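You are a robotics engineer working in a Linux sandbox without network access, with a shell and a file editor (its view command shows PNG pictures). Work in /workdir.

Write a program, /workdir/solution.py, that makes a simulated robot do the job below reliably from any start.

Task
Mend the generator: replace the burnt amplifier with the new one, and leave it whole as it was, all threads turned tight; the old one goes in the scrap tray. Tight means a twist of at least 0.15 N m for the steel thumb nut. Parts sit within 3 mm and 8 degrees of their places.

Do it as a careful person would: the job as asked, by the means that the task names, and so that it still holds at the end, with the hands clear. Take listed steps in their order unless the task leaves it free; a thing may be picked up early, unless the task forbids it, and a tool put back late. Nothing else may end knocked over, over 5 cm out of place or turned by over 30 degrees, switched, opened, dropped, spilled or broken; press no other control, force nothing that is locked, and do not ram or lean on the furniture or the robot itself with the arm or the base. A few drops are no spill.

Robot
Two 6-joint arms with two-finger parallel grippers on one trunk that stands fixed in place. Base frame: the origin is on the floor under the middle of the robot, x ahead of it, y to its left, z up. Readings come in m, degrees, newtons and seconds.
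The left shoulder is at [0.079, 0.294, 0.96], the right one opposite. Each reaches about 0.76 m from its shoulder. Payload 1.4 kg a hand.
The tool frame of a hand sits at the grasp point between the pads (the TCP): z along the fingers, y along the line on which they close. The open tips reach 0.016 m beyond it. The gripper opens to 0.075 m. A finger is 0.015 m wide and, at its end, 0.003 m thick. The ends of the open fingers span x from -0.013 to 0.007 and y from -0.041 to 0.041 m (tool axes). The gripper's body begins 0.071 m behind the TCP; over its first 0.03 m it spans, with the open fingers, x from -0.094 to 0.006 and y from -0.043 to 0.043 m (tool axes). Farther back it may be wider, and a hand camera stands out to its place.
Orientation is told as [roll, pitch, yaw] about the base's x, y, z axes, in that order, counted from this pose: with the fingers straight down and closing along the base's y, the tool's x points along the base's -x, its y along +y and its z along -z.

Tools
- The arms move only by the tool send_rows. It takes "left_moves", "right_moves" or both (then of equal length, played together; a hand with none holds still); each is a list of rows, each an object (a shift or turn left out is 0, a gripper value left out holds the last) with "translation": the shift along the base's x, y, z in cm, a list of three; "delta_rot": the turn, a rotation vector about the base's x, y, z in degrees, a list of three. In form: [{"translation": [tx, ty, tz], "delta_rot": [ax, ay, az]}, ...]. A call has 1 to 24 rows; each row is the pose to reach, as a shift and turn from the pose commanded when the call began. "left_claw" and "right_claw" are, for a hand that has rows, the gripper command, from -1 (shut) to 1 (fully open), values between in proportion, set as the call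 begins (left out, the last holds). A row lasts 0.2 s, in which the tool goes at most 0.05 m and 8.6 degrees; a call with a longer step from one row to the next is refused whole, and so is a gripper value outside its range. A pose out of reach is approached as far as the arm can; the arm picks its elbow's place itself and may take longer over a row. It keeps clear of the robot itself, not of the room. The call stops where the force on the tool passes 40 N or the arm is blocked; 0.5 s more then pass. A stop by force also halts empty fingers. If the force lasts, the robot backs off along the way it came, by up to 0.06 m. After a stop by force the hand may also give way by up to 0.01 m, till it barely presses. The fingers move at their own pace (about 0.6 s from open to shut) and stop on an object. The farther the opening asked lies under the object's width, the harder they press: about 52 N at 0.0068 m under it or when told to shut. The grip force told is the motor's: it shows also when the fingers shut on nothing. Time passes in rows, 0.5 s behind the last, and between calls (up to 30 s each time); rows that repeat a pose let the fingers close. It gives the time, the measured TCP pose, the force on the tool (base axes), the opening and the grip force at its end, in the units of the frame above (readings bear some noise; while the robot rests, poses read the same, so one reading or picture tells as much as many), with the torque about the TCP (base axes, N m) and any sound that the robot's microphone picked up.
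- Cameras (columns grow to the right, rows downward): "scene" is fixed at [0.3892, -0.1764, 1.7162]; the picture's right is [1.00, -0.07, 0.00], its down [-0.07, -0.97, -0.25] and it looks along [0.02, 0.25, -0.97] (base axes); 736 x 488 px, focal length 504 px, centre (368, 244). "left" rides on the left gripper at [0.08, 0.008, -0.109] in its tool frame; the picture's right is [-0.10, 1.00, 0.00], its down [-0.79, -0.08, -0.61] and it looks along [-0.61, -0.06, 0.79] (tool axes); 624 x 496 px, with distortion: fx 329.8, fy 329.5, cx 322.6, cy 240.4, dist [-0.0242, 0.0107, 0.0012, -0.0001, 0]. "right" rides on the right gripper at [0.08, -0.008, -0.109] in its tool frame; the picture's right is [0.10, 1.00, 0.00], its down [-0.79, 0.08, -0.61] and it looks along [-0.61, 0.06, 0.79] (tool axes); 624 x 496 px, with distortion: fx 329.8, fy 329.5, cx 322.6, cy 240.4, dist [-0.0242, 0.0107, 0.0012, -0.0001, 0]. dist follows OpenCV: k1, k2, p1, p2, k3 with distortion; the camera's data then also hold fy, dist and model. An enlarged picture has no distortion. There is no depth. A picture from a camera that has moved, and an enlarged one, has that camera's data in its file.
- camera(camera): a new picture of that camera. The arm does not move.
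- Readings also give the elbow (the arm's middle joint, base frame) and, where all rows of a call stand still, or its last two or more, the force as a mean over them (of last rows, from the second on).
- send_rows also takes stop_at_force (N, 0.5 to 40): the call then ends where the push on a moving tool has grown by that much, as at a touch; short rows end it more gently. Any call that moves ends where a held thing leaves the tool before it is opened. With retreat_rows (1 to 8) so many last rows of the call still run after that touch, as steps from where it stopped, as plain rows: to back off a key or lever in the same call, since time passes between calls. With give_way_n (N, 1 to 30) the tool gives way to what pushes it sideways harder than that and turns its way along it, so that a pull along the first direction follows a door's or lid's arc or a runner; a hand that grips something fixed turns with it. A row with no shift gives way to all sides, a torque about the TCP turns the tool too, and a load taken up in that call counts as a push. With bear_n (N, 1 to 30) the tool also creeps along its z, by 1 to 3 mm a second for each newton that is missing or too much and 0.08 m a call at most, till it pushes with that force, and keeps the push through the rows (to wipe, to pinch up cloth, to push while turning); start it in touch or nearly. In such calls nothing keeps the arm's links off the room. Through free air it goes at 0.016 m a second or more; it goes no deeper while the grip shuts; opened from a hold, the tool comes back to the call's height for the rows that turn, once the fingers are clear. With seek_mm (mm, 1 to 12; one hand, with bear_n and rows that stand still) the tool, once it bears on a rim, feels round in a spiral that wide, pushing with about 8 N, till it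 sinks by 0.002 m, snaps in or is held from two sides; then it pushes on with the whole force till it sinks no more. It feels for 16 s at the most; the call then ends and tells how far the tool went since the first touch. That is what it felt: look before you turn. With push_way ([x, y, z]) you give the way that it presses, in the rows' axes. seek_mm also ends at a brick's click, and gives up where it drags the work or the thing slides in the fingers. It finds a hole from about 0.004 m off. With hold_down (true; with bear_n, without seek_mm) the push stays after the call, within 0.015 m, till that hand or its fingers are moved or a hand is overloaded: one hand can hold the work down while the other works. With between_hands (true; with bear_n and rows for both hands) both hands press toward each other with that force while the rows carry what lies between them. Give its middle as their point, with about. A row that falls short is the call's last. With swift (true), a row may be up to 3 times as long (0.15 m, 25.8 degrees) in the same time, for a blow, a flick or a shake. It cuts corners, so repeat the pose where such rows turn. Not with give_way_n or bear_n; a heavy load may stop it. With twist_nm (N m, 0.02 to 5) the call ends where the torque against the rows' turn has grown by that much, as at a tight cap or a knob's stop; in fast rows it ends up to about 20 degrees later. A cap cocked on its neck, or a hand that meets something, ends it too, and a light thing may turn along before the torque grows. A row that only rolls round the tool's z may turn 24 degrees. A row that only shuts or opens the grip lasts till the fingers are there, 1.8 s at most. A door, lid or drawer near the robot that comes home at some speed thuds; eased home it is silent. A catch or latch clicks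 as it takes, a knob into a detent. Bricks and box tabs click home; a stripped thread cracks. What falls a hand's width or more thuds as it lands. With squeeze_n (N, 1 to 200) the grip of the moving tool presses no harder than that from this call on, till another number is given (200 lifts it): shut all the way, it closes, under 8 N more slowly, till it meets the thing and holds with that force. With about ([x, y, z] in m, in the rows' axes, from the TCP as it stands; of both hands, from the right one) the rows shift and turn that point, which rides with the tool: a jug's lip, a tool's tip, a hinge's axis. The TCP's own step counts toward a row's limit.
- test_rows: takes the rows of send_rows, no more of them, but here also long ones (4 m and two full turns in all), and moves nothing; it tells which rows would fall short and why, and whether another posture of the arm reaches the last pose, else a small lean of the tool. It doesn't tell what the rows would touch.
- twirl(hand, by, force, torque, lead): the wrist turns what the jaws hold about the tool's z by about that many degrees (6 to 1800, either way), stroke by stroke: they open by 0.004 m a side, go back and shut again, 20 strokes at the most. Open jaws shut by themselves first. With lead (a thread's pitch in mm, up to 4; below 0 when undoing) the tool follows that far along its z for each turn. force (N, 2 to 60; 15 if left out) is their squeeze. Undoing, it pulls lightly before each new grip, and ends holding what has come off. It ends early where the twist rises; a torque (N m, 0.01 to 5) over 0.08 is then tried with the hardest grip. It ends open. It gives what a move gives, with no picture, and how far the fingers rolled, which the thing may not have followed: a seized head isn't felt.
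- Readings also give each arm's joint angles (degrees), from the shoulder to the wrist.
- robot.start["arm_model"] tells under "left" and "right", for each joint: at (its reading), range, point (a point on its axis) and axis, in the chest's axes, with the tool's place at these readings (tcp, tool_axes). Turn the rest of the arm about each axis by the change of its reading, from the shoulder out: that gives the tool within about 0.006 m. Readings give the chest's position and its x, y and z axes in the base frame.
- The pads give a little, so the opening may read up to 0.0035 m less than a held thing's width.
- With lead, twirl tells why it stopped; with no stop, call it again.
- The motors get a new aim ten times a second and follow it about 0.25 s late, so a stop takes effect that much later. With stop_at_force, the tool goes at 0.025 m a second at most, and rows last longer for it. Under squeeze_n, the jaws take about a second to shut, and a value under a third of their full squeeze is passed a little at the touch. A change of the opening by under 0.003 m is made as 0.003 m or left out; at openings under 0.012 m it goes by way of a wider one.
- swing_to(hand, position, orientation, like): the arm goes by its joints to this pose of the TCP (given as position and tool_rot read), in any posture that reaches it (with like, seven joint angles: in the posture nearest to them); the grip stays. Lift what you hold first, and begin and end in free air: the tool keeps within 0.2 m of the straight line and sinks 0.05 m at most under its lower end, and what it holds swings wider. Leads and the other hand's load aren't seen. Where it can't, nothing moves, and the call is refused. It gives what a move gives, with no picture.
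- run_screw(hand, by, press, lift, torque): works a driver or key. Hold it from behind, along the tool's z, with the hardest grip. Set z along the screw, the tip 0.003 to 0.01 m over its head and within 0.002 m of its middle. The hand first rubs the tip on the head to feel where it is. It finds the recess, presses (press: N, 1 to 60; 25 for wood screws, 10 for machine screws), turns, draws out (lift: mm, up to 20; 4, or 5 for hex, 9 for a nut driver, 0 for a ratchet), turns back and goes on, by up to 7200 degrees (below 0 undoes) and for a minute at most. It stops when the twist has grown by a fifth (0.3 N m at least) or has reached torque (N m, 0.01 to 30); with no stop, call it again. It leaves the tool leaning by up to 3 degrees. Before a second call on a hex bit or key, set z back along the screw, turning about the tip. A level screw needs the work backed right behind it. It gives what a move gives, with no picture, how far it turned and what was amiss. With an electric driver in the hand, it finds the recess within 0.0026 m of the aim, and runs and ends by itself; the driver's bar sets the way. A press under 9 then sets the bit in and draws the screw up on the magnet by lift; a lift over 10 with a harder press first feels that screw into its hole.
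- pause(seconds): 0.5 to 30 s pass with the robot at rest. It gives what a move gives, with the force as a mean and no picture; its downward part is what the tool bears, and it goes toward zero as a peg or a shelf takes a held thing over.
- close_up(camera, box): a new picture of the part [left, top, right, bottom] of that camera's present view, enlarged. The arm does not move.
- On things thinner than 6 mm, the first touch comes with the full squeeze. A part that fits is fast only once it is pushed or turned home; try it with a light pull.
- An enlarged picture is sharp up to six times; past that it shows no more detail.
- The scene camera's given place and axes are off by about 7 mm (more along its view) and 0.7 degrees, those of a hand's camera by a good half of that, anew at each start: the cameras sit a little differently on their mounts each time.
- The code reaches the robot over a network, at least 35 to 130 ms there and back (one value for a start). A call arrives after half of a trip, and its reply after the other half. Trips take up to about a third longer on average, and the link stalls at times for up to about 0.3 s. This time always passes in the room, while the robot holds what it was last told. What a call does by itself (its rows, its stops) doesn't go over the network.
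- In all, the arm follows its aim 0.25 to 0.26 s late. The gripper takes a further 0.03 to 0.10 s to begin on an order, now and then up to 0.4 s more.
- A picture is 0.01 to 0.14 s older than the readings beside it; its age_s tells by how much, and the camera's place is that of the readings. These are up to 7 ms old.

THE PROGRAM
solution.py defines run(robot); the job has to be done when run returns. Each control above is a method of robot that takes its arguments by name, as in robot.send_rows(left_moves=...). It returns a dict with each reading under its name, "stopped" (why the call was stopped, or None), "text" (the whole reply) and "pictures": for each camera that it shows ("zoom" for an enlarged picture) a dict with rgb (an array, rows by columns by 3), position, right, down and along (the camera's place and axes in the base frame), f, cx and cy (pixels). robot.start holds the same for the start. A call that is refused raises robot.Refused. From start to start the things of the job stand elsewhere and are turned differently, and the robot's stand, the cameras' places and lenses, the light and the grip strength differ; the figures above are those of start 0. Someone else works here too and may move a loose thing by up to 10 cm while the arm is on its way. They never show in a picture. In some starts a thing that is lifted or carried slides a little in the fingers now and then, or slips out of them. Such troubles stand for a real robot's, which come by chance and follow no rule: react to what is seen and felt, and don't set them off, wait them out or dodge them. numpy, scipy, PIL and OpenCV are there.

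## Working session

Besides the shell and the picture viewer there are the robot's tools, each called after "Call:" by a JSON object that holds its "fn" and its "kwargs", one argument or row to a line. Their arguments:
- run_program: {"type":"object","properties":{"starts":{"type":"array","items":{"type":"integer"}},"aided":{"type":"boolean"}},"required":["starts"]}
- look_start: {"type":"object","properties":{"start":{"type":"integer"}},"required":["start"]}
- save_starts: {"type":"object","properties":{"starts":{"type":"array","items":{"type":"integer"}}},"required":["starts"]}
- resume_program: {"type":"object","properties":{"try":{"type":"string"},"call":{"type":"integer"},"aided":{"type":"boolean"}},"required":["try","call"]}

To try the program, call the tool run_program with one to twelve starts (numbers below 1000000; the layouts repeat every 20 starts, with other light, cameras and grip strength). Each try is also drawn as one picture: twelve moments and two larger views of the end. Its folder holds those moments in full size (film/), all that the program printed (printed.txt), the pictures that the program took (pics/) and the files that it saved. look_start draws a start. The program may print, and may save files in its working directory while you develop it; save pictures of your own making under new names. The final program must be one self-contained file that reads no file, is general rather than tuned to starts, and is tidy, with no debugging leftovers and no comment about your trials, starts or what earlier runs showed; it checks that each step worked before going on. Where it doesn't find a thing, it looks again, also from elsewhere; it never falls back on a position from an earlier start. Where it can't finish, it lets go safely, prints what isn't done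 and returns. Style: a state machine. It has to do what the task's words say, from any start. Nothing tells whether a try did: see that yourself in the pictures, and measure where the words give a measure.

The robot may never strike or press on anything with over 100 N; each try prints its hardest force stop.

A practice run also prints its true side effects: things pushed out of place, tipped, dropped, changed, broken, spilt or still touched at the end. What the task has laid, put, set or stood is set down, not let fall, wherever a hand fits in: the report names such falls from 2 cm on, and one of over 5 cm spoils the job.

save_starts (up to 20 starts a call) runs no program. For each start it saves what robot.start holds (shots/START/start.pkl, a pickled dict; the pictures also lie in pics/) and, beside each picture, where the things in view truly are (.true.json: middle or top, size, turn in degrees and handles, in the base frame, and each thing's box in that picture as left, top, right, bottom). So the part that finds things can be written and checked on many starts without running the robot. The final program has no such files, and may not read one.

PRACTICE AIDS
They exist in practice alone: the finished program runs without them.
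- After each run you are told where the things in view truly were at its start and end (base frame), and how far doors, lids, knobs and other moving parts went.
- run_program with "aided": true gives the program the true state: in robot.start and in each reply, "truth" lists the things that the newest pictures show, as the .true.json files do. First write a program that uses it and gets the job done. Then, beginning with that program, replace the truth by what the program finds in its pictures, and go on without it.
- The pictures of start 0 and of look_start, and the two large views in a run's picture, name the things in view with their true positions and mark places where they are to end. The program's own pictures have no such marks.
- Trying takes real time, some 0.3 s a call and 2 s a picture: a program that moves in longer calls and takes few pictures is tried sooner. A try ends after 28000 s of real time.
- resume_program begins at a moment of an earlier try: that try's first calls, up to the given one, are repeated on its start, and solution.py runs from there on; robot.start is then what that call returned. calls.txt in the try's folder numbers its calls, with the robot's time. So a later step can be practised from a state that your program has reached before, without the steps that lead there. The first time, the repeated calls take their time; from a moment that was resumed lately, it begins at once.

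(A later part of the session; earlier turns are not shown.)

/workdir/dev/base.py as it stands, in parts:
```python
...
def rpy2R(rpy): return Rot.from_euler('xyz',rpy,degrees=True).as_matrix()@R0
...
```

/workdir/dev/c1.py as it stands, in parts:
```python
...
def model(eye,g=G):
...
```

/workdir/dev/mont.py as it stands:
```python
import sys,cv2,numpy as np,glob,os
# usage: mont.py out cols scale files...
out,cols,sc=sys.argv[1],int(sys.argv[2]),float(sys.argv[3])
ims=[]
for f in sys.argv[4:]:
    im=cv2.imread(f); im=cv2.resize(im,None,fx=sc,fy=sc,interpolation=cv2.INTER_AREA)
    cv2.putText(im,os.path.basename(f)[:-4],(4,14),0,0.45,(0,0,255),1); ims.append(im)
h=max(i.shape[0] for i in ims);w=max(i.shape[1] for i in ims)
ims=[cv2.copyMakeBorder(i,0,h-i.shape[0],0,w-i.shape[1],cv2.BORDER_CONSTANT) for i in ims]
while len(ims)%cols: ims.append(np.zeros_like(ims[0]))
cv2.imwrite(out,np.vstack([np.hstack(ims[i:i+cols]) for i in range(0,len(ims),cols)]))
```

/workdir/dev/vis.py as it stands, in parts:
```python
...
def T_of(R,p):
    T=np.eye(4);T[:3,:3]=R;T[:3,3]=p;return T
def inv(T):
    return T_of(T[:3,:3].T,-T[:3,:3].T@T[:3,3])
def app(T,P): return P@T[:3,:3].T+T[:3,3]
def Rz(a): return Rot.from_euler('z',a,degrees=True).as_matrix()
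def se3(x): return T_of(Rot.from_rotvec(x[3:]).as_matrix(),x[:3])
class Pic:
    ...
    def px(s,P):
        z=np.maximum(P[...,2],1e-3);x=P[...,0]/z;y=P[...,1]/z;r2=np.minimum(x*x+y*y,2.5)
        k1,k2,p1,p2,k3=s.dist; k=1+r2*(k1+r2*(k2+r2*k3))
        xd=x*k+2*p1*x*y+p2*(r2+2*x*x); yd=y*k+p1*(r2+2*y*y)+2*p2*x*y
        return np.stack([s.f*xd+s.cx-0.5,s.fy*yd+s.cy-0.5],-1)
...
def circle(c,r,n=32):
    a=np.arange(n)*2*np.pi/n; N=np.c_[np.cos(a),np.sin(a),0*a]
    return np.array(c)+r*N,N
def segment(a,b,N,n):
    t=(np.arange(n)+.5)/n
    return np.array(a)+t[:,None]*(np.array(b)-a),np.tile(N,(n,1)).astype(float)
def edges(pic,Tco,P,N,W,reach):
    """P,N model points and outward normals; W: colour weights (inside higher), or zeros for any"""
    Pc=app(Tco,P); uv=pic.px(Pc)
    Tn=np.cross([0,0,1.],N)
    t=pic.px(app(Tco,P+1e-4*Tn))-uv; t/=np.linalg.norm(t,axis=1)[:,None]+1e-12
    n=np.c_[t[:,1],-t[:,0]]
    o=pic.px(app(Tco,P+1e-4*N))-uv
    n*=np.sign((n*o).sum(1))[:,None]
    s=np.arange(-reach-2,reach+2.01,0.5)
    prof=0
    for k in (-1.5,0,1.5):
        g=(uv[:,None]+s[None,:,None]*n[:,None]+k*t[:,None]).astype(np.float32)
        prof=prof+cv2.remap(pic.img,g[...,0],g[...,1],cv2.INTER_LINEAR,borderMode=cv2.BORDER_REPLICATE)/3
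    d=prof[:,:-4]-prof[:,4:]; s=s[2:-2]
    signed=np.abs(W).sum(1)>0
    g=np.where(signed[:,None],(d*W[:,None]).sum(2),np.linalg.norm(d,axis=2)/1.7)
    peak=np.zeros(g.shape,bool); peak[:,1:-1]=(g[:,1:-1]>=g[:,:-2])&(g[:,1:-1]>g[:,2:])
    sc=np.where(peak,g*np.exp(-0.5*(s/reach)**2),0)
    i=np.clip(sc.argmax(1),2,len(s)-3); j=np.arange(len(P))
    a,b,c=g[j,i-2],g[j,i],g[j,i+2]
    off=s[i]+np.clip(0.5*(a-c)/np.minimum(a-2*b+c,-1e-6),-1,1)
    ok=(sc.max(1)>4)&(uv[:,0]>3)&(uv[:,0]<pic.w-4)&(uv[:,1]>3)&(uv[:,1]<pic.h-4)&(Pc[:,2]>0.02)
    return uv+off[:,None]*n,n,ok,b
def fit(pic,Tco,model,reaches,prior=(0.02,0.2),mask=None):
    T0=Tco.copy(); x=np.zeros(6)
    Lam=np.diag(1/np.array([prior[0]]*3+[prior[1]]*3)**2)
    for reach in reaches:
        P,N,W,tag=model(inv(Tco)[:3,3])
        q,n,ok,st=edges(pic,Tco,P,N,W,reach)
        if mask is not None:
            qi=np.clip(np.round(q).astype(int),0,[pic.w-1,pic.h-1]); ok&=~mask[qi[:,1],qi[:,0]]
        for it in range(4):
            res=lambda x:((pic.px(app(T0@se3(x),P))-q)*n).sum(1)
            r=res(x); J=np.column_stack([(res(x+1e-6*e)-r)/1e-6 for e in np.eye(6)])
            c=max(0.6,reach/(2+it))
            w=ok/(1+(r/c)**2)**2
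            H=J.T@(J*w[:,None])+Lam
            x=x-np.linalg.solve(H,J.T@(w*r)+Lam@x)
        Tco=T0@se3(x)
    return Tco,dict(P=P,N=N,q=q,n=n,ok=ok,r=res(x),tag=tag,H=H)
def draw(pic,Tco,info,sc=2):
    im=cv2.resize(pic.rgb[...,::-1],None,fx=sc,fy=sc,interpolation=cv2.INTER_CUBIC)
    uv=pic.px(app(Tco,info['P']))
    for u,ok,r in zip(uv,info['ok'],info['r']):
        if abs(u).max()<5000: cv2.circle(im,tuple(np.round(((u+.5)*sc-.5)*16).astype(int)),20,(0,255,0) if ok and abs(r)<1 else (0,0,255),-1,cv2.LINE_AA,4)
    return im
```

View /workdir/view/z.png

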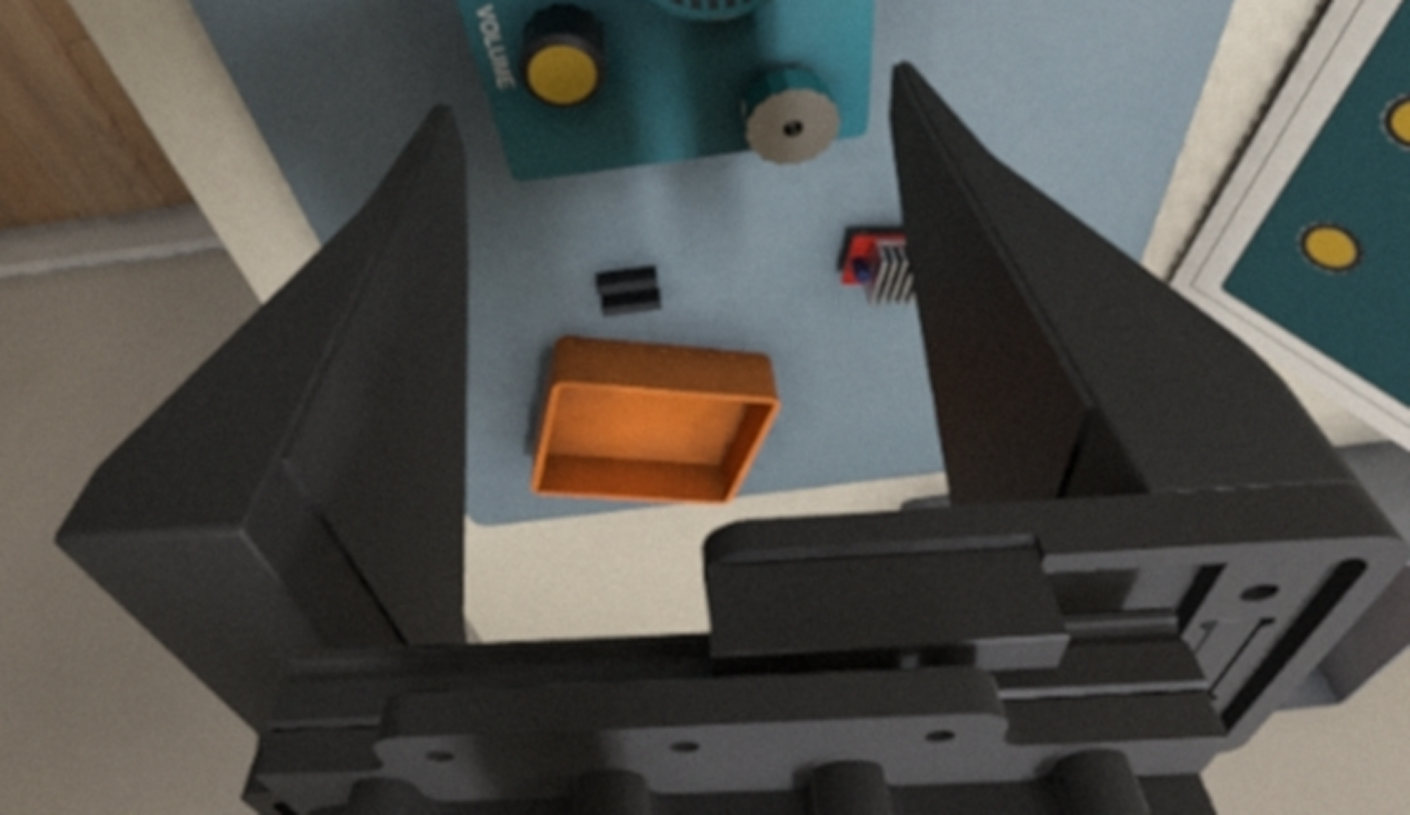

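```bash
cd /workdir && python3 - <<'EOF'
s=open('dev/vis.py').read()
s=s.replace("def edges(pic,Tco,P,N,W,reach):","def edges(pic,Tco,P,N,W,reach,Tn=None):").replace("    Tn=np.cross([0,0,1.],N)\n","    if Tn is None: Tn=np.cross([0,0,1.],N)\n")
s=s.replace("P,N,W,tag=model(inv(Tco)[:3,3])\n        q,n,ok,st=edges(pic,Tco,P,N,W,reach)","P,N,W,tag,*Tn=model(inv(Tco)[:3,3])\n        q,n,ok,st=edges(pic,Tco,P,N,W,reach,*Tn)")
s=s.replace("1/np.array([prior[0]]*3+[prior[1]]*3)**2","1/np.array([prior[0]]*3+[prior[1]]*3 if len(prior)==2 else prior)**2")
open('dev/vis.py','w').write(s)
EOF
cat > dev/f2.py <<'EOF'
import sys,pickle,json; sys.path.insert(0,'dev')
from vis import *
from base import rpy2R
np.set_printoptions(precision=2,suppress=True,linewidth=200)
def load(f):
    d=json.load(open(f+'.json')); d['rgb']=cv2.imread(f+'.png')[...,::-1]; return Pic(d)
p=load('runs/003_start0/pics/006_left'); X=inv(T_of(rpy2R([0,.2,-45.2]),[0.4077,0.0879,0.8706]))@p.T
pix=lambda u,v:np.array([u/2.5+60-.5,v/2.5+170-.5])
ray=lambda u,v:X[:3,:3]@p.ray(pix(u,v))[0]
# camera place from the two A corners
d1,d2=ray(451,109),ray(894,66); A1=np.array([.004,-.0375,.016]);A2=A1*[1,-1,1]
M=np.vstack([np.eye(3)-np.outer(d,d)/(d@d) for d in (d1,d2)]); o=np.linalg.lstsq(M,np.r_[M[:3]@A1,M[3:]@A2],rcond=None)[0]; print(o*1000)
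def on(u,v,k,val):
    d=ray(u,v); return (o+d*(val-o[k])/d[k])*1000
for n,u,v,k,val in [('B',466,160,1,-.0375),('C',468,330,1,-.0375),('D',464,605,1,-.0375),('O1',432,108,0,.004),('O2',362,207,0,.006),('O3',100,468,0,.006),('O4',57,542,0,.006),('I4',245,525,0,.006),('body',705,545,0,.006),('body2',1405,540,0,.006)]: print(n,on(u,v,k,val))
EOF
python3 dev/f2.py
```

```text
[  77.07    5.08 -102.61]
B [ -7.36 -37.5   15.67]
C [-26.54 -37.5   -7.44]
D [-50.45 -37.5  -42.72]
O1 [  4.   -40.73  15.84]
O2 [  6.   -44.17 -12.53]
O3 [  6.   -60.87 -53.44]
O4 [  6.   -60.76 -61.56]
I4 [  6.   -41.92 -60.72]
body [  6.     2.48 -64.87]
body2 [  6.    60.64 -67.64]
```

```bash
cd /workdir && cat > dev/f3.py <<'EOF'
import sys,pickle,json; sys.path.insert(0,'dev')
from vis import *
from base import rpy2R
np.set_printoptions(precision=2,suppress=True,linewidth=200)
g=dict(xa=.004,za=.016,xb=-.0074,xc=-.0265,y1=.0033,y2=.0067,y3=.0234,xo=.006,x1=.004)
def fmodel(w,g):
    P=[];N=[];D=[]
    for s in (-1,1):
        v=lambda x,y,z:np.array([x,s*(w/2+y),z])
        A=v(g['xa'],0,g['za']);B=v(g['xb'],0,g['za']);C=v(g['xc'],0,-.0074)
        O1=v(g['x1'],g['y1'],g['za']);O2=v(g['xo'],g['y2'],-.0125);O3=v(g['xo'],g['y3'],-.0534)
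        for a,b,n,k,m in ((A,B,(0,-s,0),10,.12),(B,C,(0,-s,0),16,.08),(O1,O2,(0,s,0),20,.1),(O2,O3,(0,s,0),16,.15),(A,O1,(0,0,1),4,.3)):
            t=np.linspace(m,1-m,k)[:,None]; P.append(a+t*(b-a)); N.append(np.tile(n,(k,1))); D.append(np.tile((b-a)/np.linalg.norm(b-a),(k,1)))
    P=np.vstack(P)
    return P,np.vstack(N).astype(float),np.tile(-np.ones(3)/3,(len(P),1)),None,np.vstack(D)
if __name__=='__main__':
  S=[]
  for i in range(20):
    s=pickle.load(open(f'shots/{i}/start.pkl','rb'))
    for side in ('left','right'):
        p=Pic(s['pictures'][side]); S.append([p,inv(p.T)@T_of(rpy2R(s[side+'_tool_rot']),s[side+'_position']),None,side])
  keys=[k for k in g if k!='za']
  for rep in range(5):
    H=np.eye(len(keys))*1/.003**2;b=np.zeros(len(keys));xs=[];ims=[]
    for e in S:
        p,T0,T,side=e
        T1,inf=fit(p,T0,lambda e:fmodel(.075,g),[20,14,10,6,4,3,2],prior=(.01,.004))
        good=inf['ok']&(abs(inf['r'])<.7); 
        x=inv(T0)@T1; x6=np.r_[x[:3,3],Rot.from_matrix(x[:3,:3]).as_rotvec()]
        xs.append(np.r_[x6[:3]*1000,np.degrees(x6[3:]),good.mean(),inf['r'][good].std()]); ims.append(draw(p,T1,inf,1)[150:400,110:560])
        if good.mean()<.5: continue
        f=lambda gg,x:((p.px(app(T0@se3(x),fmodel(.075,gg)[0]))-inf['q'])*inf['n']).sum(1)
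        r=f(g,x6);w=inf['ok']/(1+(r/1)**2)**2
        A=np.column_stack([(f(g,x6+1e-6*e)-r)/1e-6 for e in np.eye(6)])
        B=np.column_stack([(f({**g,k:g[k]+1e-6},x6)-r)/1e-6 for k in keys])
        Lam=np.diag(1/np.array([.004]*3+[.005]*3)**2)
        AA=np.linalg.inv(A.T@(A*w[:,None])+Lam);AB=A.T@(B*w[:,None])
        H+=B.T@(B*w[:,None])-AB.T@AA@AB; b+=B.T@(w*r)-AB.T@AA@(A.T@(w*r)+Lam@x6)
    for k,d in zip(keys,-np.linalg.solve(H,b)): g[k]+=d
    xs=np.array(xs); print({k:round(float(v)*1000,2) for k,v in g.items()},xs.mean(0),xs.std(0))
  print(xs[:12]); print(xs[0::2].mean(0),xs[1::2].mean(0))
  cv2.imwrite('view/z.png',np.vstack([np.hstack(ims[i:i+3]) for i in (0,3,6)]))
EOF
python3 dev/f3.py
```

```text
{'xa': 5.38, 'za': 16.0, 'xb': -5.92, 'xc': -24.74, 'y1': 2.72, 'y2': 6.85, 'y3': 23.99, 'xo': 6.91, 'x1': 5.7} [ 1.49  0.56 -1.1  -0.02 -0.14  0.01  0.87  0.23] [3.52 2.7  5.05 0.18 0.09 0.1  0.09 0.04]
{'xa': 5.58, 'za': 16.0, 'xb': -5.57, 'xc': -24.45, 'y1': 2.61, 'y2': 6.86, 'y3': 24.04, 'xo': 7.13, 'x1': 6.09} [ 0.33  0.56 -0.99 -0.03 -0.    0.    0.93  0.17] [3.52 2.69 5.05 0.18 0.13 0.13 0.09 0.03]
{'xa': 5.59, 'za': 16.0, 'xb': -5.48, 'xc': -24.39, 'y1': 2.57, 'y2': 6.86, 'y3': 24.04, 'xo': 7.18, 'x1': 6.19} [ 0.08  0.56 -1.   -0.03 -0.    0.01  0.93  0.17] [3.52 2.69 5.04 0.18 0.13 0.13 0.09 0.03]
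{'xa': 5.58, 'za': 16.0, 'xb': -5.46, 'xc': -24.38, 'y1': 2.55, 'y2': 6.86, 'y3': 24.04, 'xo': 7.19, 'x1': 6.22} [ 0.02  0.56 -1.   -0.03 -0.    0.01  0.93  0.17] [3.52 2.69 5.04 0.18 0.13 0.13 0.09 0.03]
{'xa': 5.57, 'za': 16.0, 'xb': -5.45, 'xc': -24.38, 'y1': 2.54, 'y2': 6.86, 'y3': 24.04, 'xo': 7.2, 'x1': 6.23} [ 0.01  0.56 -1.   -0.03 -0.    0.01  0.93  0.17] [3.52 2.69 5.04 0.18 0.13 0.13 0.09 0.03]
[[  2.04   2.69  -6.35   0.26  -0.18  -0.25   0.98   0.16]
 [ -2.85   4.55   1.91   0.1   -0.06  -0.06   0.73   0.19]
 [  1.14   5.28  -4.7    0.06  -0.1   -0.09   0.98   0.16]
 [ -1.36   5.32   3.39   0.11  -0.02  -0.18   0.95   0.19]
 [  8.25   1.08 -10.05   0.05   0.14   0.01   0.99   0.23]
 [  1.43   3.51  -0.29   0.13   0.07  -0.1    1.     0.11]
 [  6.87   1.79 -10.47  -0.3   -0.07   0.12   0.93   0.19]
 [  1.18  -0.33   2.63   0.2    0.08  -0.17   0.81   0.21]
 [ -3.39  -0.22  -0.81   0.38   0.07  -0.24   0.95   0.16]
 [  4.5   -0.97   1.13  -0.38   0.09   0.26   0.74   0.18]
 [ -4.45   1.08   7.95  -0.01   0.17   0.08   0.99   0.14]
 [  4.61  -2.11   0.47   0.05   0.13   0.     0.96   0.21]]
[ 0.28  0.28 -1.81 -0.01  0.02  0.01  0.96  0.16] [-0.26  0.84 -0.18 -0.05 -0.03  0.01  0.89  0.17]
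```

View /workdir/view/z.png

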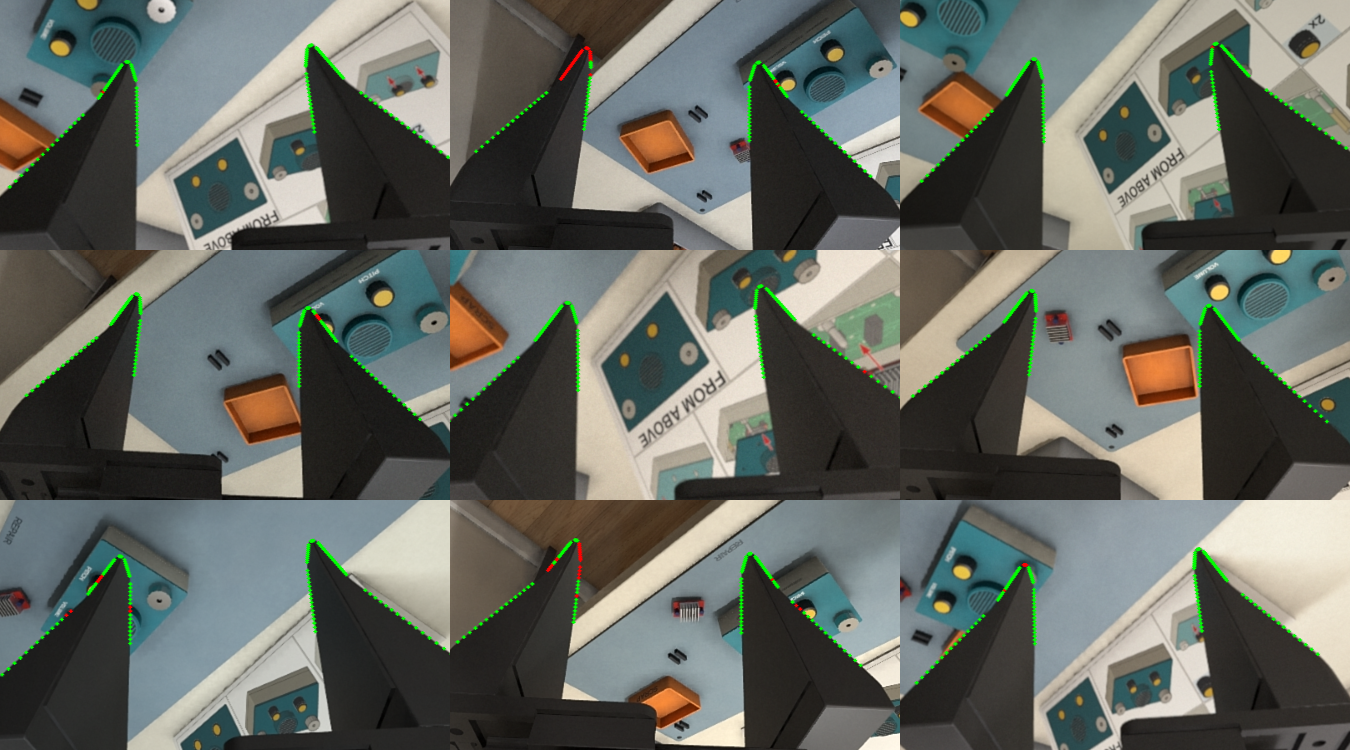

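```bash
cd /workdir && cat > dev/c4.py <<'EOF'
import sys,pickle; sys.path.insert(0,'dev')
from vis import *
from base import rpy2R
from f3 import fmodel
from scipy.optimize import least_squares
np.set_printoptions(precision=2,suppress=True,linewidth=200)
g={k:v/1000 for k,v in {'xa': 5.57, 'za': 16.0, 'xb': -5.45, 'xc': -24.38, 'y1': 2.54, 'y2': 6.86, 'y3': 24.04, 'xo': 7.2, 'x1': 6.23}.items()}
ALL=pickle.load(open('dev/cal2.pkl','rb'))
IDX=[0,1,3,4,5,6]
def about(p,a,ang):
    R=Rot.from_rotvec(np.array(a)/np.linalg.norm(a)*ang).as_matrix(); return T_of(R,p-R@p)
def fk(m,q):
    T=np.eye(4);ax=[]
    for i in IDX:
        p=np.array(m['point'][i])+[0,0,.96];a=np.array(m['axis'][i])
        ax.append((app(T,p),T[:3,:3]@a)); T=T@about(p,a,np.radians(q[i]-m['at'][i]))
    return T@T_of(np.array(m['tool_axes']).T,np.array(m['tcp'])+[0,0,.96]),ax
for run,(am,out) in ALL.items():
    m=am['left']; D=[]; qprev=m['at']; XS=[]
    Xn=T_of(Rot.from_rotvec([-28.45,-31.37,91.78],degrees=True).as_matrix(),[.08,.00776,-.109])
    for r,d,T,inf in out:
        T1,i2=fit(Pic(d),inv(Xn),lambda e:fmodel(.075,g),[20,14,10,6,4,3,2],prior=(.01,.004)); x=Xn@T1
        XS.append(np.r_[x[:3,3]*1000,Rot.from_matrix(x[:3,:3]).as_rotvec(degrees=True)])
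    XS=np.array(XS); x=np.median(XS,0); print(run,'mount',x,XS.std(0))
    Tct=inv(Xn)@se3(x*[.001,.001,.001,.01745,.01745,.01745])
    for r,d,T,inf in out:
        q=r['left_joint angles'];Tf,ax=fk(m,q); Tr=Pic(d).T@inv(Xn)
        D.append((ax,Tr,inv(T)@Tct,np.sign(np.array(q)-qprev)[IDX],q)); qprev=q
    Tg=T_of(Rz(-45),[.4066,.0884,.746]); U=np.array([.001,.001,.001,.01745,.01745,.01745])
    def res(x,mode):
        o=[]
        for ax,Tr,Tgt,sg,q in D:
            dq=x[:6].copy()
            if 'play' in mode: dq+=x[12:18]*sg
            if 'sag' in mode:
                for j in (1,2,3): dq[j]+=x[17+j]*np.cross(Tr[:3,3]-ax[j][0],[0,0,-1])@ax[j][1]/0.3
            if 'gain' in mode: dq+=x[27:33]*(np.array(q)[IDX]-np.array(m['at'])[IDX])/57
            E=np.eye(4)
            for (p,a),e in zip(ax,dq): E=E@about(p,a,np.radians(e))
            Tp=E@Tr@se3(x[6:12]*U*('tool' in mode)); Tm=Tg@se3(x[21:27]*U*('base' in mode))@Tgt
            o.append(np.r_[(Tp[:3,3]-Tm[:3,3])*1000,Rot.from_matrix(Tp[:3,:3]@Tm[:3,:3].T).as_rotvec(degrees=True)*3])
        return np.r_[np.ravel(o),x[:6]/10,x[6:9]/3,x[9:12]/1,x[12:21]/3,x[21:24]/10,x[24:27],x[27:]]
    for mode in ('','play','play base','play base tool','play base sag','play base gain'):
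        s=least_squares(res,np.zeros(33),args=(mode,))
        o=s.fun[:len(D)*6].reshape(-1,6)/[1,1,1,3,3,3]
        print(f'{mode:15s} rms',np.sqrt((o**2).mean(0)),'dq',s.x[:6],*[(k,s.x[a:b]) for k,a,b in (('tool',6,12),('play',12,18),('sag',18,21),('base',21,27),('gain',27,33)) if k in mode.split()[-1:]])
EOF
python3 dev/c4.py
```

```text
004_start0 mount [ 1.64  2.77 -5.77  0.19 -0.18 -0.21] [0.02 0.02 0.11 0.02 0.03 0.03]
                rms [1.14 1.63 1.01 0.21 0.16 0.23] dq [ 1.74 -2.22  3.12 -3.97  2.28  0.17]
play            rms [0.84 1.4  0.85 0.23 0.16 0.07] dq [ 1.75 -2.25  3.19 -4.03  2.28  0.19] ('play', array([-0.15, -0.08, -0.17, -0.05, -0.08, -0.06]))
play base       rms [0.35 0.24 0.24 0.17 0.12 0.05] dq [ 0.79  0.52 -0.51 -2.81  1.8  -1.07] ('base', array([ 7.23,  7.01, -3.93, -0.52,  0.3 , -0.35]))
play base tool  rms [0.27 0.24 0.26 0.11 0.08 0.04] dq [ 0.84  0.31 -0.41 -2.83  2.01 -1.05] ('tool', array([-0.1 ,  0.01, -1.79,  0.2 ,  0.04,  0.  ]))
play base sag   rms [0.3  0.25 0.2  0.15 0.13 0.05] dq [ 0.76 -0.11 -0.08 -2.44  1.75 -1.09] ('sag', array([ 0.3 , -0.62,  1.26]))
play base gain  rms [0.3  0.22 0.22 0.17 0.11 0.04] dq [ 0.76  0.16 -0.65 -2.53  1.74 -1.12] ('gain', array([-0.08,  0.18, -0.07, -0.39, -0.43, -0.02]))
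004_start15 mount [-4.61  0.09  8.3   0.23 -0.19 -0.11] [0.04 0.02 0.1  0.02 0.02 0.02]
                rms [1.65 2.18 0.51 0.15 0.13 0.19] dq [ 0.68 -0.02 -0.49  0.75  1.77 -1.76]
play            rms [1.2  1.39 0.46 0.14 0.13 0.1 ] dq [ 0.68 -0.   -0.51  0.75  1.77 -1.75] ('play', array([-0.27, -0.04, -0.03, -0.08, -0.12,  0.03]))
play base       rms [1.15 1.14 0.47 0.11 0.12 0.08] dq [ 0.63  0.96  0.77  0.09  1.64 -1.78] ('base', array([ -8.58,  -2.36, -11.57,  -0.49,   1.5 ,   0.03]))
play base tool  rms [0.35 0.29 0.19 0.07 0.11 0.03] dq [ 0.31  0.46  0.32 -0.47  1.25 -2.12] ('tool', array([ 2.3 , -0.04, -4.43, -0.03,  0.14,  0.01]))
play base sag   rms [1.15 1.03 0.29 0.11 0.12 0.06] dq [ 0.49 -3.25  3.61  0.85  1.46 -1.94] ('sag', array([ 1.95, -2.71,  1.92]))
play base gain  rms [0.67 0.76 0.31 0.1  0.07 0.09] dq [ 1.08  0.25 -0.08  0.25  1.45 -1.96] ('gain', array([-1.85, -0.14, -0.79, -1.31, -1.37,  0.19]))
004_start18 mount [-4.68 -0.44  5.57 -0.16  0.13  0.11] [0.03 0.02 0.1  0.02 0.03 0.03]
                rms [1.38 1.87 1.15 0.19 0.26 0.21] dq [-0.17  2.49 -3.64  3.75  1.55 -2.64]
play            rms [0.91 1.17 0.83 0.19 0.21 0.06] dq [-0.17  2.56 -3.79  3.83  1.57 -2.65] ('play', array([-0.21, -0.02,  0.16, -0.05, -0.08, -0.02]))
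play base       rms [0.47 0.4  0.28 0.16 0.18 0.03] dq [-0.06 -0.3  -0.17  2.62  0.92 -2.29] ('base', array([-6.2 , -5.94,  5.08, -0.49, -0.69,  0.31]))
play base tool  rms [0.36 0.31 0.27 0.1  0.12 0.03] dq [-0.12  0.76 -0.39  2.8   0.92 -2.34] ('tool', array([ 0.13,  0.02, -2.55,  0.05, -0.28,  0.03]))
play base sag   rms [0.38 0.39 0.23 0.14 0.12 0.03] dq [-0.1  -1.33  0.11  3.13  0.84 -2.33] ('sag', array([ 0.63, -0.53,  1.88]))
play base gain  rms [0.35 0.28 0.2  0.15 0.16 0.04] dq [-0.03 -0.1  -0.9   2.81  0.85 -2.32] ('gain', array([-0.64, -0.21, -0.25, -0.87, -0.12,  0.05]))
```

```bash
cd /workdir && cat > dev/c5.py <<'EOF'
import sys,pickle,copy; sys.path.insert(0,'dev')
from vis import *
np.set_printoptions(precision=4,suppress=True,linewidth=200)
ALL=pickle.load(open('dev/cal2.pkl','rb'))
for run,(am,out) in ALL.items():
    def pic2(p,k):
        c=copy.copy(p); c.f=p.f*(1+k[0]); c.fy=p.fy*(1+k[0]); c.cx=p.cx+k[1]*100; c.cy=p.cy+k[2]*100; c.dist=p.dist+[k[3],0,0,0,0]; return c
    H=np.eye(4)*1e-3;b=np.zeros(4)
    for r,d,T,inf in out:
        p=Pic(d); sel=np.isin(inf['tag'],['edge','knob','nut','hole'])
        f=lambda k,x:((pic2(p,k).px(app(T@se3(x),inf['P']))-inf['q'])*inf['n']).sum(1)
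        z=np.zeros(6);k=np.zeros(4);r=f(k,z);w=sel*inf['ok']/(1+(r/.8)**2)**2
        A=np.column_stack([(f(k,1e-6*e)-r)/1e-6 for e in np.eye(6)]);B=np.column_stack([(f(1e-6*e,z)-r)/1e-6 for e in np.eye(4)])
        AA=np.linalg.inv(A.T@(A*w[:,None]));AB=A.T@(B*w[:,None])
        H+=B.T@(B*w[:,None])-AB.T@AA@AB; b+=B.T@(w*r)-AB.T@AA@(A.T@(w*r))
    print(run,-np.linalg.solve(H,b)*[1,100,100,1],np.sqrt(np.diag(np.linalg.inv(H)))*.25*[1,100,100,1])
EOF
python3 dev/c5.py
```

```text
004_start0 [-0.0012  0.0031  0.4286 -0.0019] [0.0008 0.0826 0.2581 0.0006]
004_start15 [-0.0019 -0.1865 -0.0317 -0.0007] [0.0009 0.088  0.2882 0.0007]
004_start18 [-0.0026 -0.0337  0.227  -0.0017] [0.0009 0.0895 0.2622 0.0006]
```

```bash
cd /workdir && cat > dev/lib0.py <<'EOF'
import numpy as np, cv2, pickle
from scipy.spatial.transform import Rotation as Rot
np.set_printoptions(precision=2,suppress=True,linewidth=200)
def log(*a):
    with open('log.txt','a') as f: print(*a,file=f)
EOF
sed -n '3,$p' dev/vis.py >> dev/lib0.py
cat >> dev/lib0.py <<'EOF'
R0=np.diag([-1.,1.,-1.]); UP=np.array([0,0,1.]); IDX=[0,1,3,4,5,6]
def rpy2R(rpy): return Rot.from_euler('xyz',rpy,degrees=True).as_matrix()@R0
def rv(R): return Rot.from_matrix(R).as_rotvec(degrees=True)
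def about(p,a,ang):
    R=cv2.Rodrigues(a*ang)[0]; return T_of(R,p-R@p)
def down(p,yaw): return T_of(Rz(yaw)@R0,p)
TEAL=np.array([-1,.6,.4]);YEL=np.array([.5,.5,-1.]);ANY=np.zeros(3);DARK=-np.ones(3)/3
def fmodel(w):
    P=[];N=[];D=[]
    for s in (-1,1):
        v=lambda x,y,z:np.array([x,s*(w*500+y),z])/1000
        A=v(5.57,0,16);B=v(-5.45,0,16);C=v(-24.38,0,-7.4);O1=v(6.23,2.54,16);O2=v(7.2,6.86,-12.5);O3=v(7.2,24.04,-53.4)
        for a,b,n,k,m in ((A,B,(0,-s,0),10,.12),(B,C,(0,-s,0),16,.08),(O1,O2,(0,s,0),20,.1),(O2,O3,(0,s,0),16,.15),(A,O1,(0,0,1),4,.3)):
            t=np.linspace(m,1-m,k)[:,None]; P.append(a+t*(b-a)); N.append(np.tile(n,(k,1))); D.append(np.tile((b-a)/np.linalg.norm(b-a),(k,1)))
    P=np.vstack(P)
    return P,np.vstack(N).astype(float),np.tile(DARK,(len(P),1)),None,np.vstack(D)
def gmodel(eye,parts):
    out=[]
    for N,h,L in (((1,0,0),.075,.048),((-1,0,0),.075,.048),((0,1,0),.052,.071),((0,-1,0),.052,.071)):
        N=np.array(N,float);t=np.cross([0,0,1],N)
        z=.0372 if eye@N>h else .039
        out.append((*segment(N*h-t*L+[0,0,z],N*h+t*L+[0,0,z],N,int(L*500)),TEAL,'edge'))
    for s in(-1,1):
        if ('knob',s) in parts: out.append((*circle((s*.03,-.028,.0563),.0081,24),YEL,'knob'))
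        if ('nut',s) in parts:
            out.append((*circle((s*.058,.028,.053),.0123,32),ANY,'nut'))
            out.append((*circle((s*.058,.028,.053),.00255,12),DARK,'hole'))
    return np.vstack([o[0] for o in out]),np.vstack([o[1] for o in out]),np.vstack([np.tile(o[2],(len(o[0]),1)) for o in out]),np.concatenate([[o[3]]*len(o[0]) for o in out])
def ginit(pic,Tco):
    im=pic.img; Y=(im[...,0]>1.9*im[...,2])&(im[...,1]>1.5*im[...,2])&(im[...,1]>0.68*im[...,0])&(im[...,0]>50)
    n,lab,st,cen=cv2.connectedComponentsWithStats(Y.astype(np.uint8))
    K=app(Tco,np.array([[-.03,-.028,.056],[.03,-.028,.056]])); uv=pic.px(K)
    c=cen[1:][st[1:,4]>60]
    if not len(c): return Tco
    d=np.linalg.norm(uv[:,None]-c[None],axis=2); i,j=np.unravel_index(d.argmin(),d.shape)
    a=K[i]/np.linalg.norm(K[i]); b=pic.ray(c[j])[0]; b/=np.linalg.norm(b)
    return T_of(Rot.from_rotvec(np.cross(a,b)).as_matrix(),0)@Tco
U6=np.array([.001]*3+[np.pi/180]*3)
class Arm:
    def __init__(s,robot,name,Tbg):
        s.robot=robot; s.n=name; s.r=robot.start; s.Tbg=Tbg
        m=robot.start['arm_model'][name] if 'arm_model' in robot.start else pickle.load(open('/workdir/shots/0/start.pkl','rb'))['arm_model'][name]
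        c=np.array([0,0,.96])
        s.pt=np.array(m['point'])[IDX]+c; s.ax=np.array(m['axis'])[IDX]; s.ax/=np.linalg.norm(s.ax,axis=1)[:,None]
        s.q0=np.array(m['at'])[IDX]; s.lim=np.array(m['range'])[IDX]
        U,_,V=np.linalg.svd(np.array(m['tool_axes']).T); s.T0=T_of(U@V,np.array(m['tcp'])+c)
        s.x=np.zeros(18); s.obs=[]; s.C=np.eye(4); s.Tct=None
    @property
    def read(s): return T_of(rpy2R(s.r[s.n+'_tool_rot']),s.r[s.n+'_position'])
    @property
    def q(s): return np.array(s.r[s.n+'_joint angles'])[IDX]
    @property
    def op(s): return s.r[s.n+'_opening']
    def fk(s,q):
        T=np.eye(4);P=[];A=[]
        for p,a,d in zip(s.pt,s.ax,np.radians(q-s.q0)):
            P.append(app(T,p));A.append(T[:3,:3]@a); T=T@about(p,a,d)
        return T@s.T0,np.array(P),np.array(A)
    def ik(s,T,q=None):
        q=np.array(s.q if q is None else q,float)
        for _ in range(60):
            F,P,A=s.fk(q); e=np.r_[T[:3,3]-F[:3,3],.2*np.radians(rv(T[:3,:3]@F[:3,:3].T))]
            if np.linalg.norm(e)<1e-5: break
            J=np.vstack([np.cross(A,F[:3,3]-P).T,.2*A.T]); d=np.degrees(np.linalg.solve(J.T@J+1e-6*np.eye(6),J.T@e))
            q=q+d*min(1,20/abs(d).max()); q[2]=max(q[2],15)
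        return q,np.linalg.norm(e)
    def model(s,Tr,q,x):
        _,P,A=s.fk(q);E=np.eye(4)
        for p,a,d in zip(P,A,np.radians(x[:6])): E=E@about(p,a,d)
        return se3(x[6:12]*U6)@inv(s.Tbg)@E@Tr@se3(x[12:]*U6)
    @property
    def T(s): return s.C@s.model(s.read,s.q,s.x)
    def to_read(s,Tg):
        Tr=s.read;q=s.q
        for _ in range(4):
            Tr=Tr@inv(s.C@s.model(Tr,q,s.x))@Tg; q,_=s.ik(Tr,q)
        return Tr
    def learn(s,Tm,Tr):
        s.obs.append((Tr,s.q,Tm)); sig=np.r_[1,1,1,3,2,2,12,12,12,.6,.6,1.5,2,1,3,.3,.3,.3]
        def res(x):
            o=[]
            for Tr,q,Tm in s.obs:
                Tp=s.model(Tr,q,x); o.append(np.r_[(Tp[:3,3]-Tm[:3,3])*1000,rv(Tp[:3,:3]@Tm[:3,:3].T)*4])
            return np.r_[np.ravel(o),x/sig]
        for _ in range(2):
            r=res(s.x);J=np.column_stack([(res(s.x+1e-3*e)-r)/1e-3 for e in np.eye(18)]); s.x=s.x-np.linalg.lstsq(J,r,rcond=None)[0]
        s.C=Tm@inv(s.model(s.read,s.q,s.x))
    def look(s,parts,first=False,tag=''):
        pic=Pic(s.robot.camera(camera=s.n)['pictures'][s.n]); s.pic=pic
        if s.Tct is None:
            s.Tct,inf=fit(pic,inv(pic.T)@s.read,lambda e:fmodel(s.op),[20,14,10,6,4,3,2],prior=(.01,.004))
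        T0=s.T; Tco=s.Tct@inv(T0)
        if first: Tco=ginit(pic,Tco)
        Tco,inf=fit(pic,Tco,lambda e:gmodel(e,parts),[14,10,6,4,3,2] if first else [8,5,3,2],prior=(.02,.2) if first else (.003,.02))
        Tm=inv(Tco)@s.Tct; good=inf['ok']&(abs(inf['r'])<1)
        s.learn(Tm,s.read)
        log('look',tag,good.sum(),'surprise',(Tm[:3,3]-T0[:3,3])*1000,rv(Tm[:3,:3]@T0[:3,:3].T),'at',Tm[:3,3]*1000,rv(Tm[:3,:3]@R0))
        return Tm
    def show(s,tag=''):
        r=s.r;n=s.n;T=s.T
        log(f"{tag:8s} t={r['time']:.0f} p={T[:3,3]*1000} r={Rot.from_matrix(T[:3,:3]@R0).as_euler('zyx',degrees=True)[::-1]} F={r[n+'_contact_force']} M={r[n+'_moment']} op={r[n+'_opening']} g={r[n+'_grip_force']} {r['stopped'] or ''}", *[l for l in r['text'].split('\n') if not l.startswith(('left_','right_','time','chest','left joints','right joints'))])
    def rows(s,rows,claw=None,**kw):
        a={s.n+'_moves':[{'translation':[float(v*100) for v in d],'delta_rot':[float(v) for v in w]} for d,w in rows]}
        if claw is not None: a[s.n+'_claw']=float(np.clip(claw/.0375-1,-1,1))
        s.r=s.robot.send_rows(**a,**kw); return s.r
    def rel(s,d=(0,0,0),w=(0,0,0),step=0.03,rstep=7.,hold=0,n=None,**kw):
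        d=np.array(d,float);w=np.array(w,float)
        n=n or max(1,int(np.ceil(max(np.linalg.norm(d)/step,np.linalg.norm(w)/rstep))))
        rows=[(d*(i+1)/n,w*(i+1)/n) for i in range(n)]
        return s.rows(rows+[rows[-1]]*hold,**kw)
    def delta(s,Tg):
        Tr=s.to_read(Tg);c=s.read
        return Tr[:3,3]-c[:3,3],rv(Tr[:3,:3]@c[:3,:3].T)
    def go(s,Tg,**kw): return s.rel(*s.delta(Tg),**kw)
    def call(s,name,**kw):
        s.r=getattr(s.robot,name)(hand=s.n,**kw); return s.r
    def settle(s,Tg,n=3,tol=.0005,back=.012):
        for i in range(n):
            d,w=s.delta(Tg)
            if np.linalg.norm(d)<tol and np.linalg.norm(w)<.4: break
            c=s.read; q=s.q; F=s.fk(q)[0]
            qb=s.ik(T_of(np.eye(3),UP*back)@F)[0]; dq=qb-q
            dq[0]=1.0;dq[4]=-1.0;dq[5]=1.5
            dq[2]=np.sign(dq[2])*max(abs(dq[2]),1.5)
            B=s.fk(q+dq)[0]; bd=B[:3,3]-F[:3,3]; bw=rv(B[:3,:3]@F[:3,:3].T)
            s.rows([(d+k*bd,w+k*bw) for k in (.6,1,.7,.4,.15,0)])
            d,w=s.delta(Tg); log('  settle',d*1000,w)
def truth(r,name): return [t for t in r['truth'] if t['name']==name and 'centre' in t]
def tr(r,Tbg,name):
    return [(list(np.round(app(inv(Tbg),np.array(t['centre']))*1000)),t['yaw'],t['tilt']) for t in truth(r,name)]
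ALLP={('knob',-1),('knob',1),('nut',-1),('nut',1)}
def setup(robot):
    c=truth(robot.start,'generator case')[0]['centre']; Tbg=T_of(Rz(-45),[c[0],c[1],.746])
    L=Arm(robot,'left',Tbg);R=Arm(robot,'right',Tbg)
    R.rel((-0.03,-0.17,0.0))
    L.go(down([0.02,0,.15],0)); L.look(ALLP,True)
    for yaw,p in ((50,[0,0,.12]),(-50,[0,0,.12])):
        L.go(down(p,yaw)); L.look(ALLP)
    return L,R,Tbg
def szoom(robot,P,half):
    p=robot.start['pictures']['scene']
    d=np.array(P)-p['position']; z=d@p['along']
    u=p['cx']+p['f']*(d@p['right'])/z; v=p['cy']+p['f']*(d@p['down'])/z; h=p['f']*half/z
    return robot.close_up(camera='scene',box=[int(u-1.5*h),int(v-h),int(u+1.5*h),int(v+h)])
EOF
cat > dev/e4.py <<'EOF'
def run(robot):
    L,R,Tbg=setup(robot); parts=set(ALLP)
    K=np.array([-.03,-.028,.058])
    L.go(down(K+[0,0,.03],20),claw=.04); L.show(); L.settle(down(K+[0,0,.03],20),5); L.look(parts)
    L.settle(down(K+[0,0,.03],20),3); L.look(parts)
    L.rel((0,0,-.03),step=.006); L.show('down'); L.look(parts)
    L.rel(claw=0,n=1); L.show('shut'); L.look(parts)
    szoom(robot,Tbg[:3,3]+[0,0,.04],.08)
    for i in range(8):
        L.rel((0,0,.004),n=2); L.show('pull')
        r=robot.camera(camera='left'); log(tr(r,Tbg,'ribbed knob'),tr(r,Tbg,'generator case'))
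    szoom(robot,Tbg[:3,3]+[0,0,.04],.08)
EOF
cat dev/lib0.py dev/e4.py > solution.py
```

```text
(no output)
```

Call:
{"fn": "run_program", "kwargs": {
  "starts": [5],
  "aided": true
}}

```text
start 5: the program ran to its end; ended at 35 s after 38 calls; force stops 0; side effects: tg knob1 is still touched; picture: runs/006_start5/film.png
truly, at the start (base frame, m): generator cover middle [0.407, 0.018, 0.79], turned -45.0 degrees; amplifier middle [0.464, -0.147, 0.756], turned -36.0 degrees; steel thumb nut middle [0.385, 0.078, 0.792], turned -45.0 degrees; steel thumb nut middle [0.467, -0.004, 0.792], turned -45.0 degrees; ribbed knob middle [0.366, 0.019, 0.794], turned -45.0 degrees; ribbed knob middle [0.408, -0.023, 0.794], turned -45.0 degrees; scrap tray top [0.615, -0.134, 0.75], turned 135.0 degrees; generator case middle [0.407, 0.018, 0.771], turned -45.0 degrees; repair work board middle [0.421, 0.032, 0.747], turned -45.0 degrees; generator leaflet middle [0.619, 0.282, 0.873], turned -41.0 degrees; scrap tray middle [0.615, -0.134, 0.758], turned -45.0 degrees; folded club t-shirt middle [0.232, 0.496, 0.771], turned -44.0 degrees; folded club t-shirt middle [0.235, 0.506, 0.75], turned -46.0 degrees
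truly, at the end (base frame, m): generator cover middle [0.407, 0.018, 0.79], turned -45.0 degrees; amplifier middle [0.464, -0.147, 0.756], turned -36.0 degrees; steel thumb nut middle [0.385, 0.079, 0.792], turned -45.0 degrees; steel thumb nut middle [0.467, -0.004, 0.792], turned -45.0 degrees; ribbed knob middle [0.361, 0.023, 0.809], turned -45.0 degrees; ribbed knob middle [0.408, -0.023, 0.794], turned -45.0 degrees; scrap tray top [0.615, -0.134, 0.75], turned 135.0 degrees; generator case middle [0.407, 0.018, 0.771], turned -45.0 degrees; repair work board middle [0.421, 0.032, 0.747], turned -45.0 degrees; scrap tray middle [0.615, -0.134, 0.758], turned -45.0 degrees; generator leaflet middle [0.619, 0.282, 0.873], turned -41.0 degrees
```

```bash
cd /workdir && d=$(ls -d runs/* | tail -1); sed 's/np.float64//g' $d/log.txt; python3 dev/mont.py view/z.png 2 1 $d/pics/*zoom.png $(ls $d/pics/*left.png | sed -n '8p;$p')
```

```text
look  224 surprise [-4.09  0.75 -0.56] [-1.17  0.09  7.07] at [  0.86   6.12 161.64] [-1.19 -0.67 11.18]
look  235 surprise [ 0.66 -0.88 -0.61] [ 0.18  0.34 -0.38] at [ -3.59  -1.94 104.36] [ 0.27  1.83 48.51]
look  239 surprise [-3.04  1.59 -0.1 ] [0.11 0.02 0.5 ] at [ -2.86   6.76 121.86] [ -1.13   0.46 -48.18]
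         t=12 p=[-29.72 -31.8   86.52] r=[ 0.43  0.35 18.61] F=[4.1, -3.5, -0.3] M=[0.0, 0.07, -0.08] op=0.0399 g=0.0 
  settle [ 1.08  2.49 -4.56] [ 0.12  0.58 -0.91]
  settle [-3.31 -0.51 -6.66] [ 0.55  0.31 -0.11]
  settle [-0.91  1.89 -2.56] [0.36 0.2  0.19]
  settle [ 0.99 -0.31  0.34] [ 0.06 -0.09  0.09]
  settle [ 0.99 -0.11 -0.16] [ 0.01 -0.17 -0.31]
look  199 surprise [0.79 0.31 0.72] [ 0.12 -0.12 -0.48] at [-29.93 -28.34  88.9 ] [-0.02 -0.   19.83]
  settle [-0.   -0.11  0.1 ] [-0.13 -0.04  0.07]
look  198 surprise [ 0.08 -0.09  0.01] [-0.04  0.01  0.05] at [-30.01 -27.99  87.9 ] [ 0.04  0.12 19.98]
down     t=25 p=[-26.9  -27.46  59.03] r=[ 0.1  -0.16 19.98] F=[0.1, -0.2, 1.5] M=[0.0, 0.04, 0.01] op=0.0399 g=0.0 
look  162 surprise [-0.19  0.51  0.11] [-0.08  0.02  0.12] at [-27.09 -26.95  59.13] [-0.01 -0.14 20.1 ]
shut     t=26 p=[-27.36 -26.95  58.21] r=[ 0.13 -0.21 20.2 ] F=[0.1, -1.5, 3.2] M=[-0.02, 0.03, 0.02] op=0.0206 g=60.4 
look  147 surprise [ 0.26  0.04 -0.06] [-0.04 -0.02 -0.07] at [-27.09 -26.91  58.15] [ 0.05 -0.25 20.13]
pull     t=27 p=[-27.3  -27.    58.55] r=[ 0.09 -0.23 20.13] F=[2.5, -2.6, 0.6] M=[0.04, 0.06, 0.01] op=0.0206 g=60.0 
[([(-30.0), (-28.0), (48.0)], -45.0, 0), ([(30.0), (-28.0), (48.0)], -45.0, 0)] [([(0.0), (0.0), (25.0)], -45.0, 0)]
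pull     t=28 p=[-27.57 -27.14  58.76] r=[ 0.07 -0.14 20.13] F=[2.1, -2.2, 0.2] M=[-0.04, 0.05, -0.01] op=0.0206 g=60.4 
[([(-30.0), (-28.0), (48.0)], -45.0, 0), ([(30.0), (-28.0), (48.0)], -45.0, 0)] [([(0.0), (0.0), (25.0)], -45.0, 0)]
pull     t=29 p=[-27.93 -27.07  58.96] r=[ 0.04 -0.04 20.13] F=[2.0, -1.0, -1.4] M=[0.0, 0.01, -0.02] op=0.0206 g=59.8 
[([(-30.0), (-28.0), (48.0)], -45.0, 0), ([(30.0), (-28.0), (48.0)], -45.0, 0)] [([(0.0), (0.0), (25.0)], -45.0, 0)]
pull     t=30 p=[-28.19 -26.71  59.15] r=[ 0.05 -0.04 20.13] F=[-0.3, -1.3, -3.1] M=[-0.05, -0.05, 0.01] op=0.0206 g=59.6 
[([(-30.0), (-28.0), (48.0)], -45.0, 0), ([(30.0), (-28.0), (48.0)], -45.0, 0)] [([(0.0), (0.0), (25.0)], -45.0, 0)]
pull     t=32 p=[-28.19 -26.73  59.15] r=[ 0.05 -0.04 20.13] F=[-1.8, 1.2, -5.3] M=[-0.06, -0.03, -0.02] op=0.0206 g=60.0 
[([(-30.0), (-28.0), (48.0)], -45.0, 0), ([(30.0), (-28.0), (48.0)], -45.0, 0)] [([(0.0), (0.0), (25.0)], -45.0, 0)]
pull     t=33 p=[-28.25 -26.69  62.16] r=[ 0.09  0.18 20.13] F=[0.3, -0.8, -2.2] M=[-0.05, 0.0, -0.01] op=0.0206 g=59.6  heard: pop
[([(-30.0), (-29.0), (51.0)], -45.0, 0), ([(30.0), (-28.0), (48.0)], -45.0, 0)] [([(0.0), (0.0), (25.0)], -45.0, 0)]
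pull     t=34 p=[-29.41 -26.3   69.36] r=[ 0.08  0.59 20.13] F=[0.9, -0.8, -1.5] M=[-0.05, -0.02, 0.02] op=0.0206 g=60.1 
[([(-31.0), (-28.0), (58.0)], -45.0, 1), ([(30.0), (-28.0), (48.0)], -45.0, 0)] [([(0.0), (0.0), (25.0)], -45.0, 0)]
pull     t=35 p=[-33.04 -26.86  73.97] r=[ 0.03  1.19 20.13] F=[1.7, -1.7, -1.6] M=[-0.03, -0.01, 0.07] op=0.0206 g=59.7 
[([(-36.0), (-29.0), (63.0)], -45.0, 1), ([(30.0), (-28.0), (48.0)], -45.0, 0)] [([(0.0), (0.0), (25.0)], -45.0, 0)]
```

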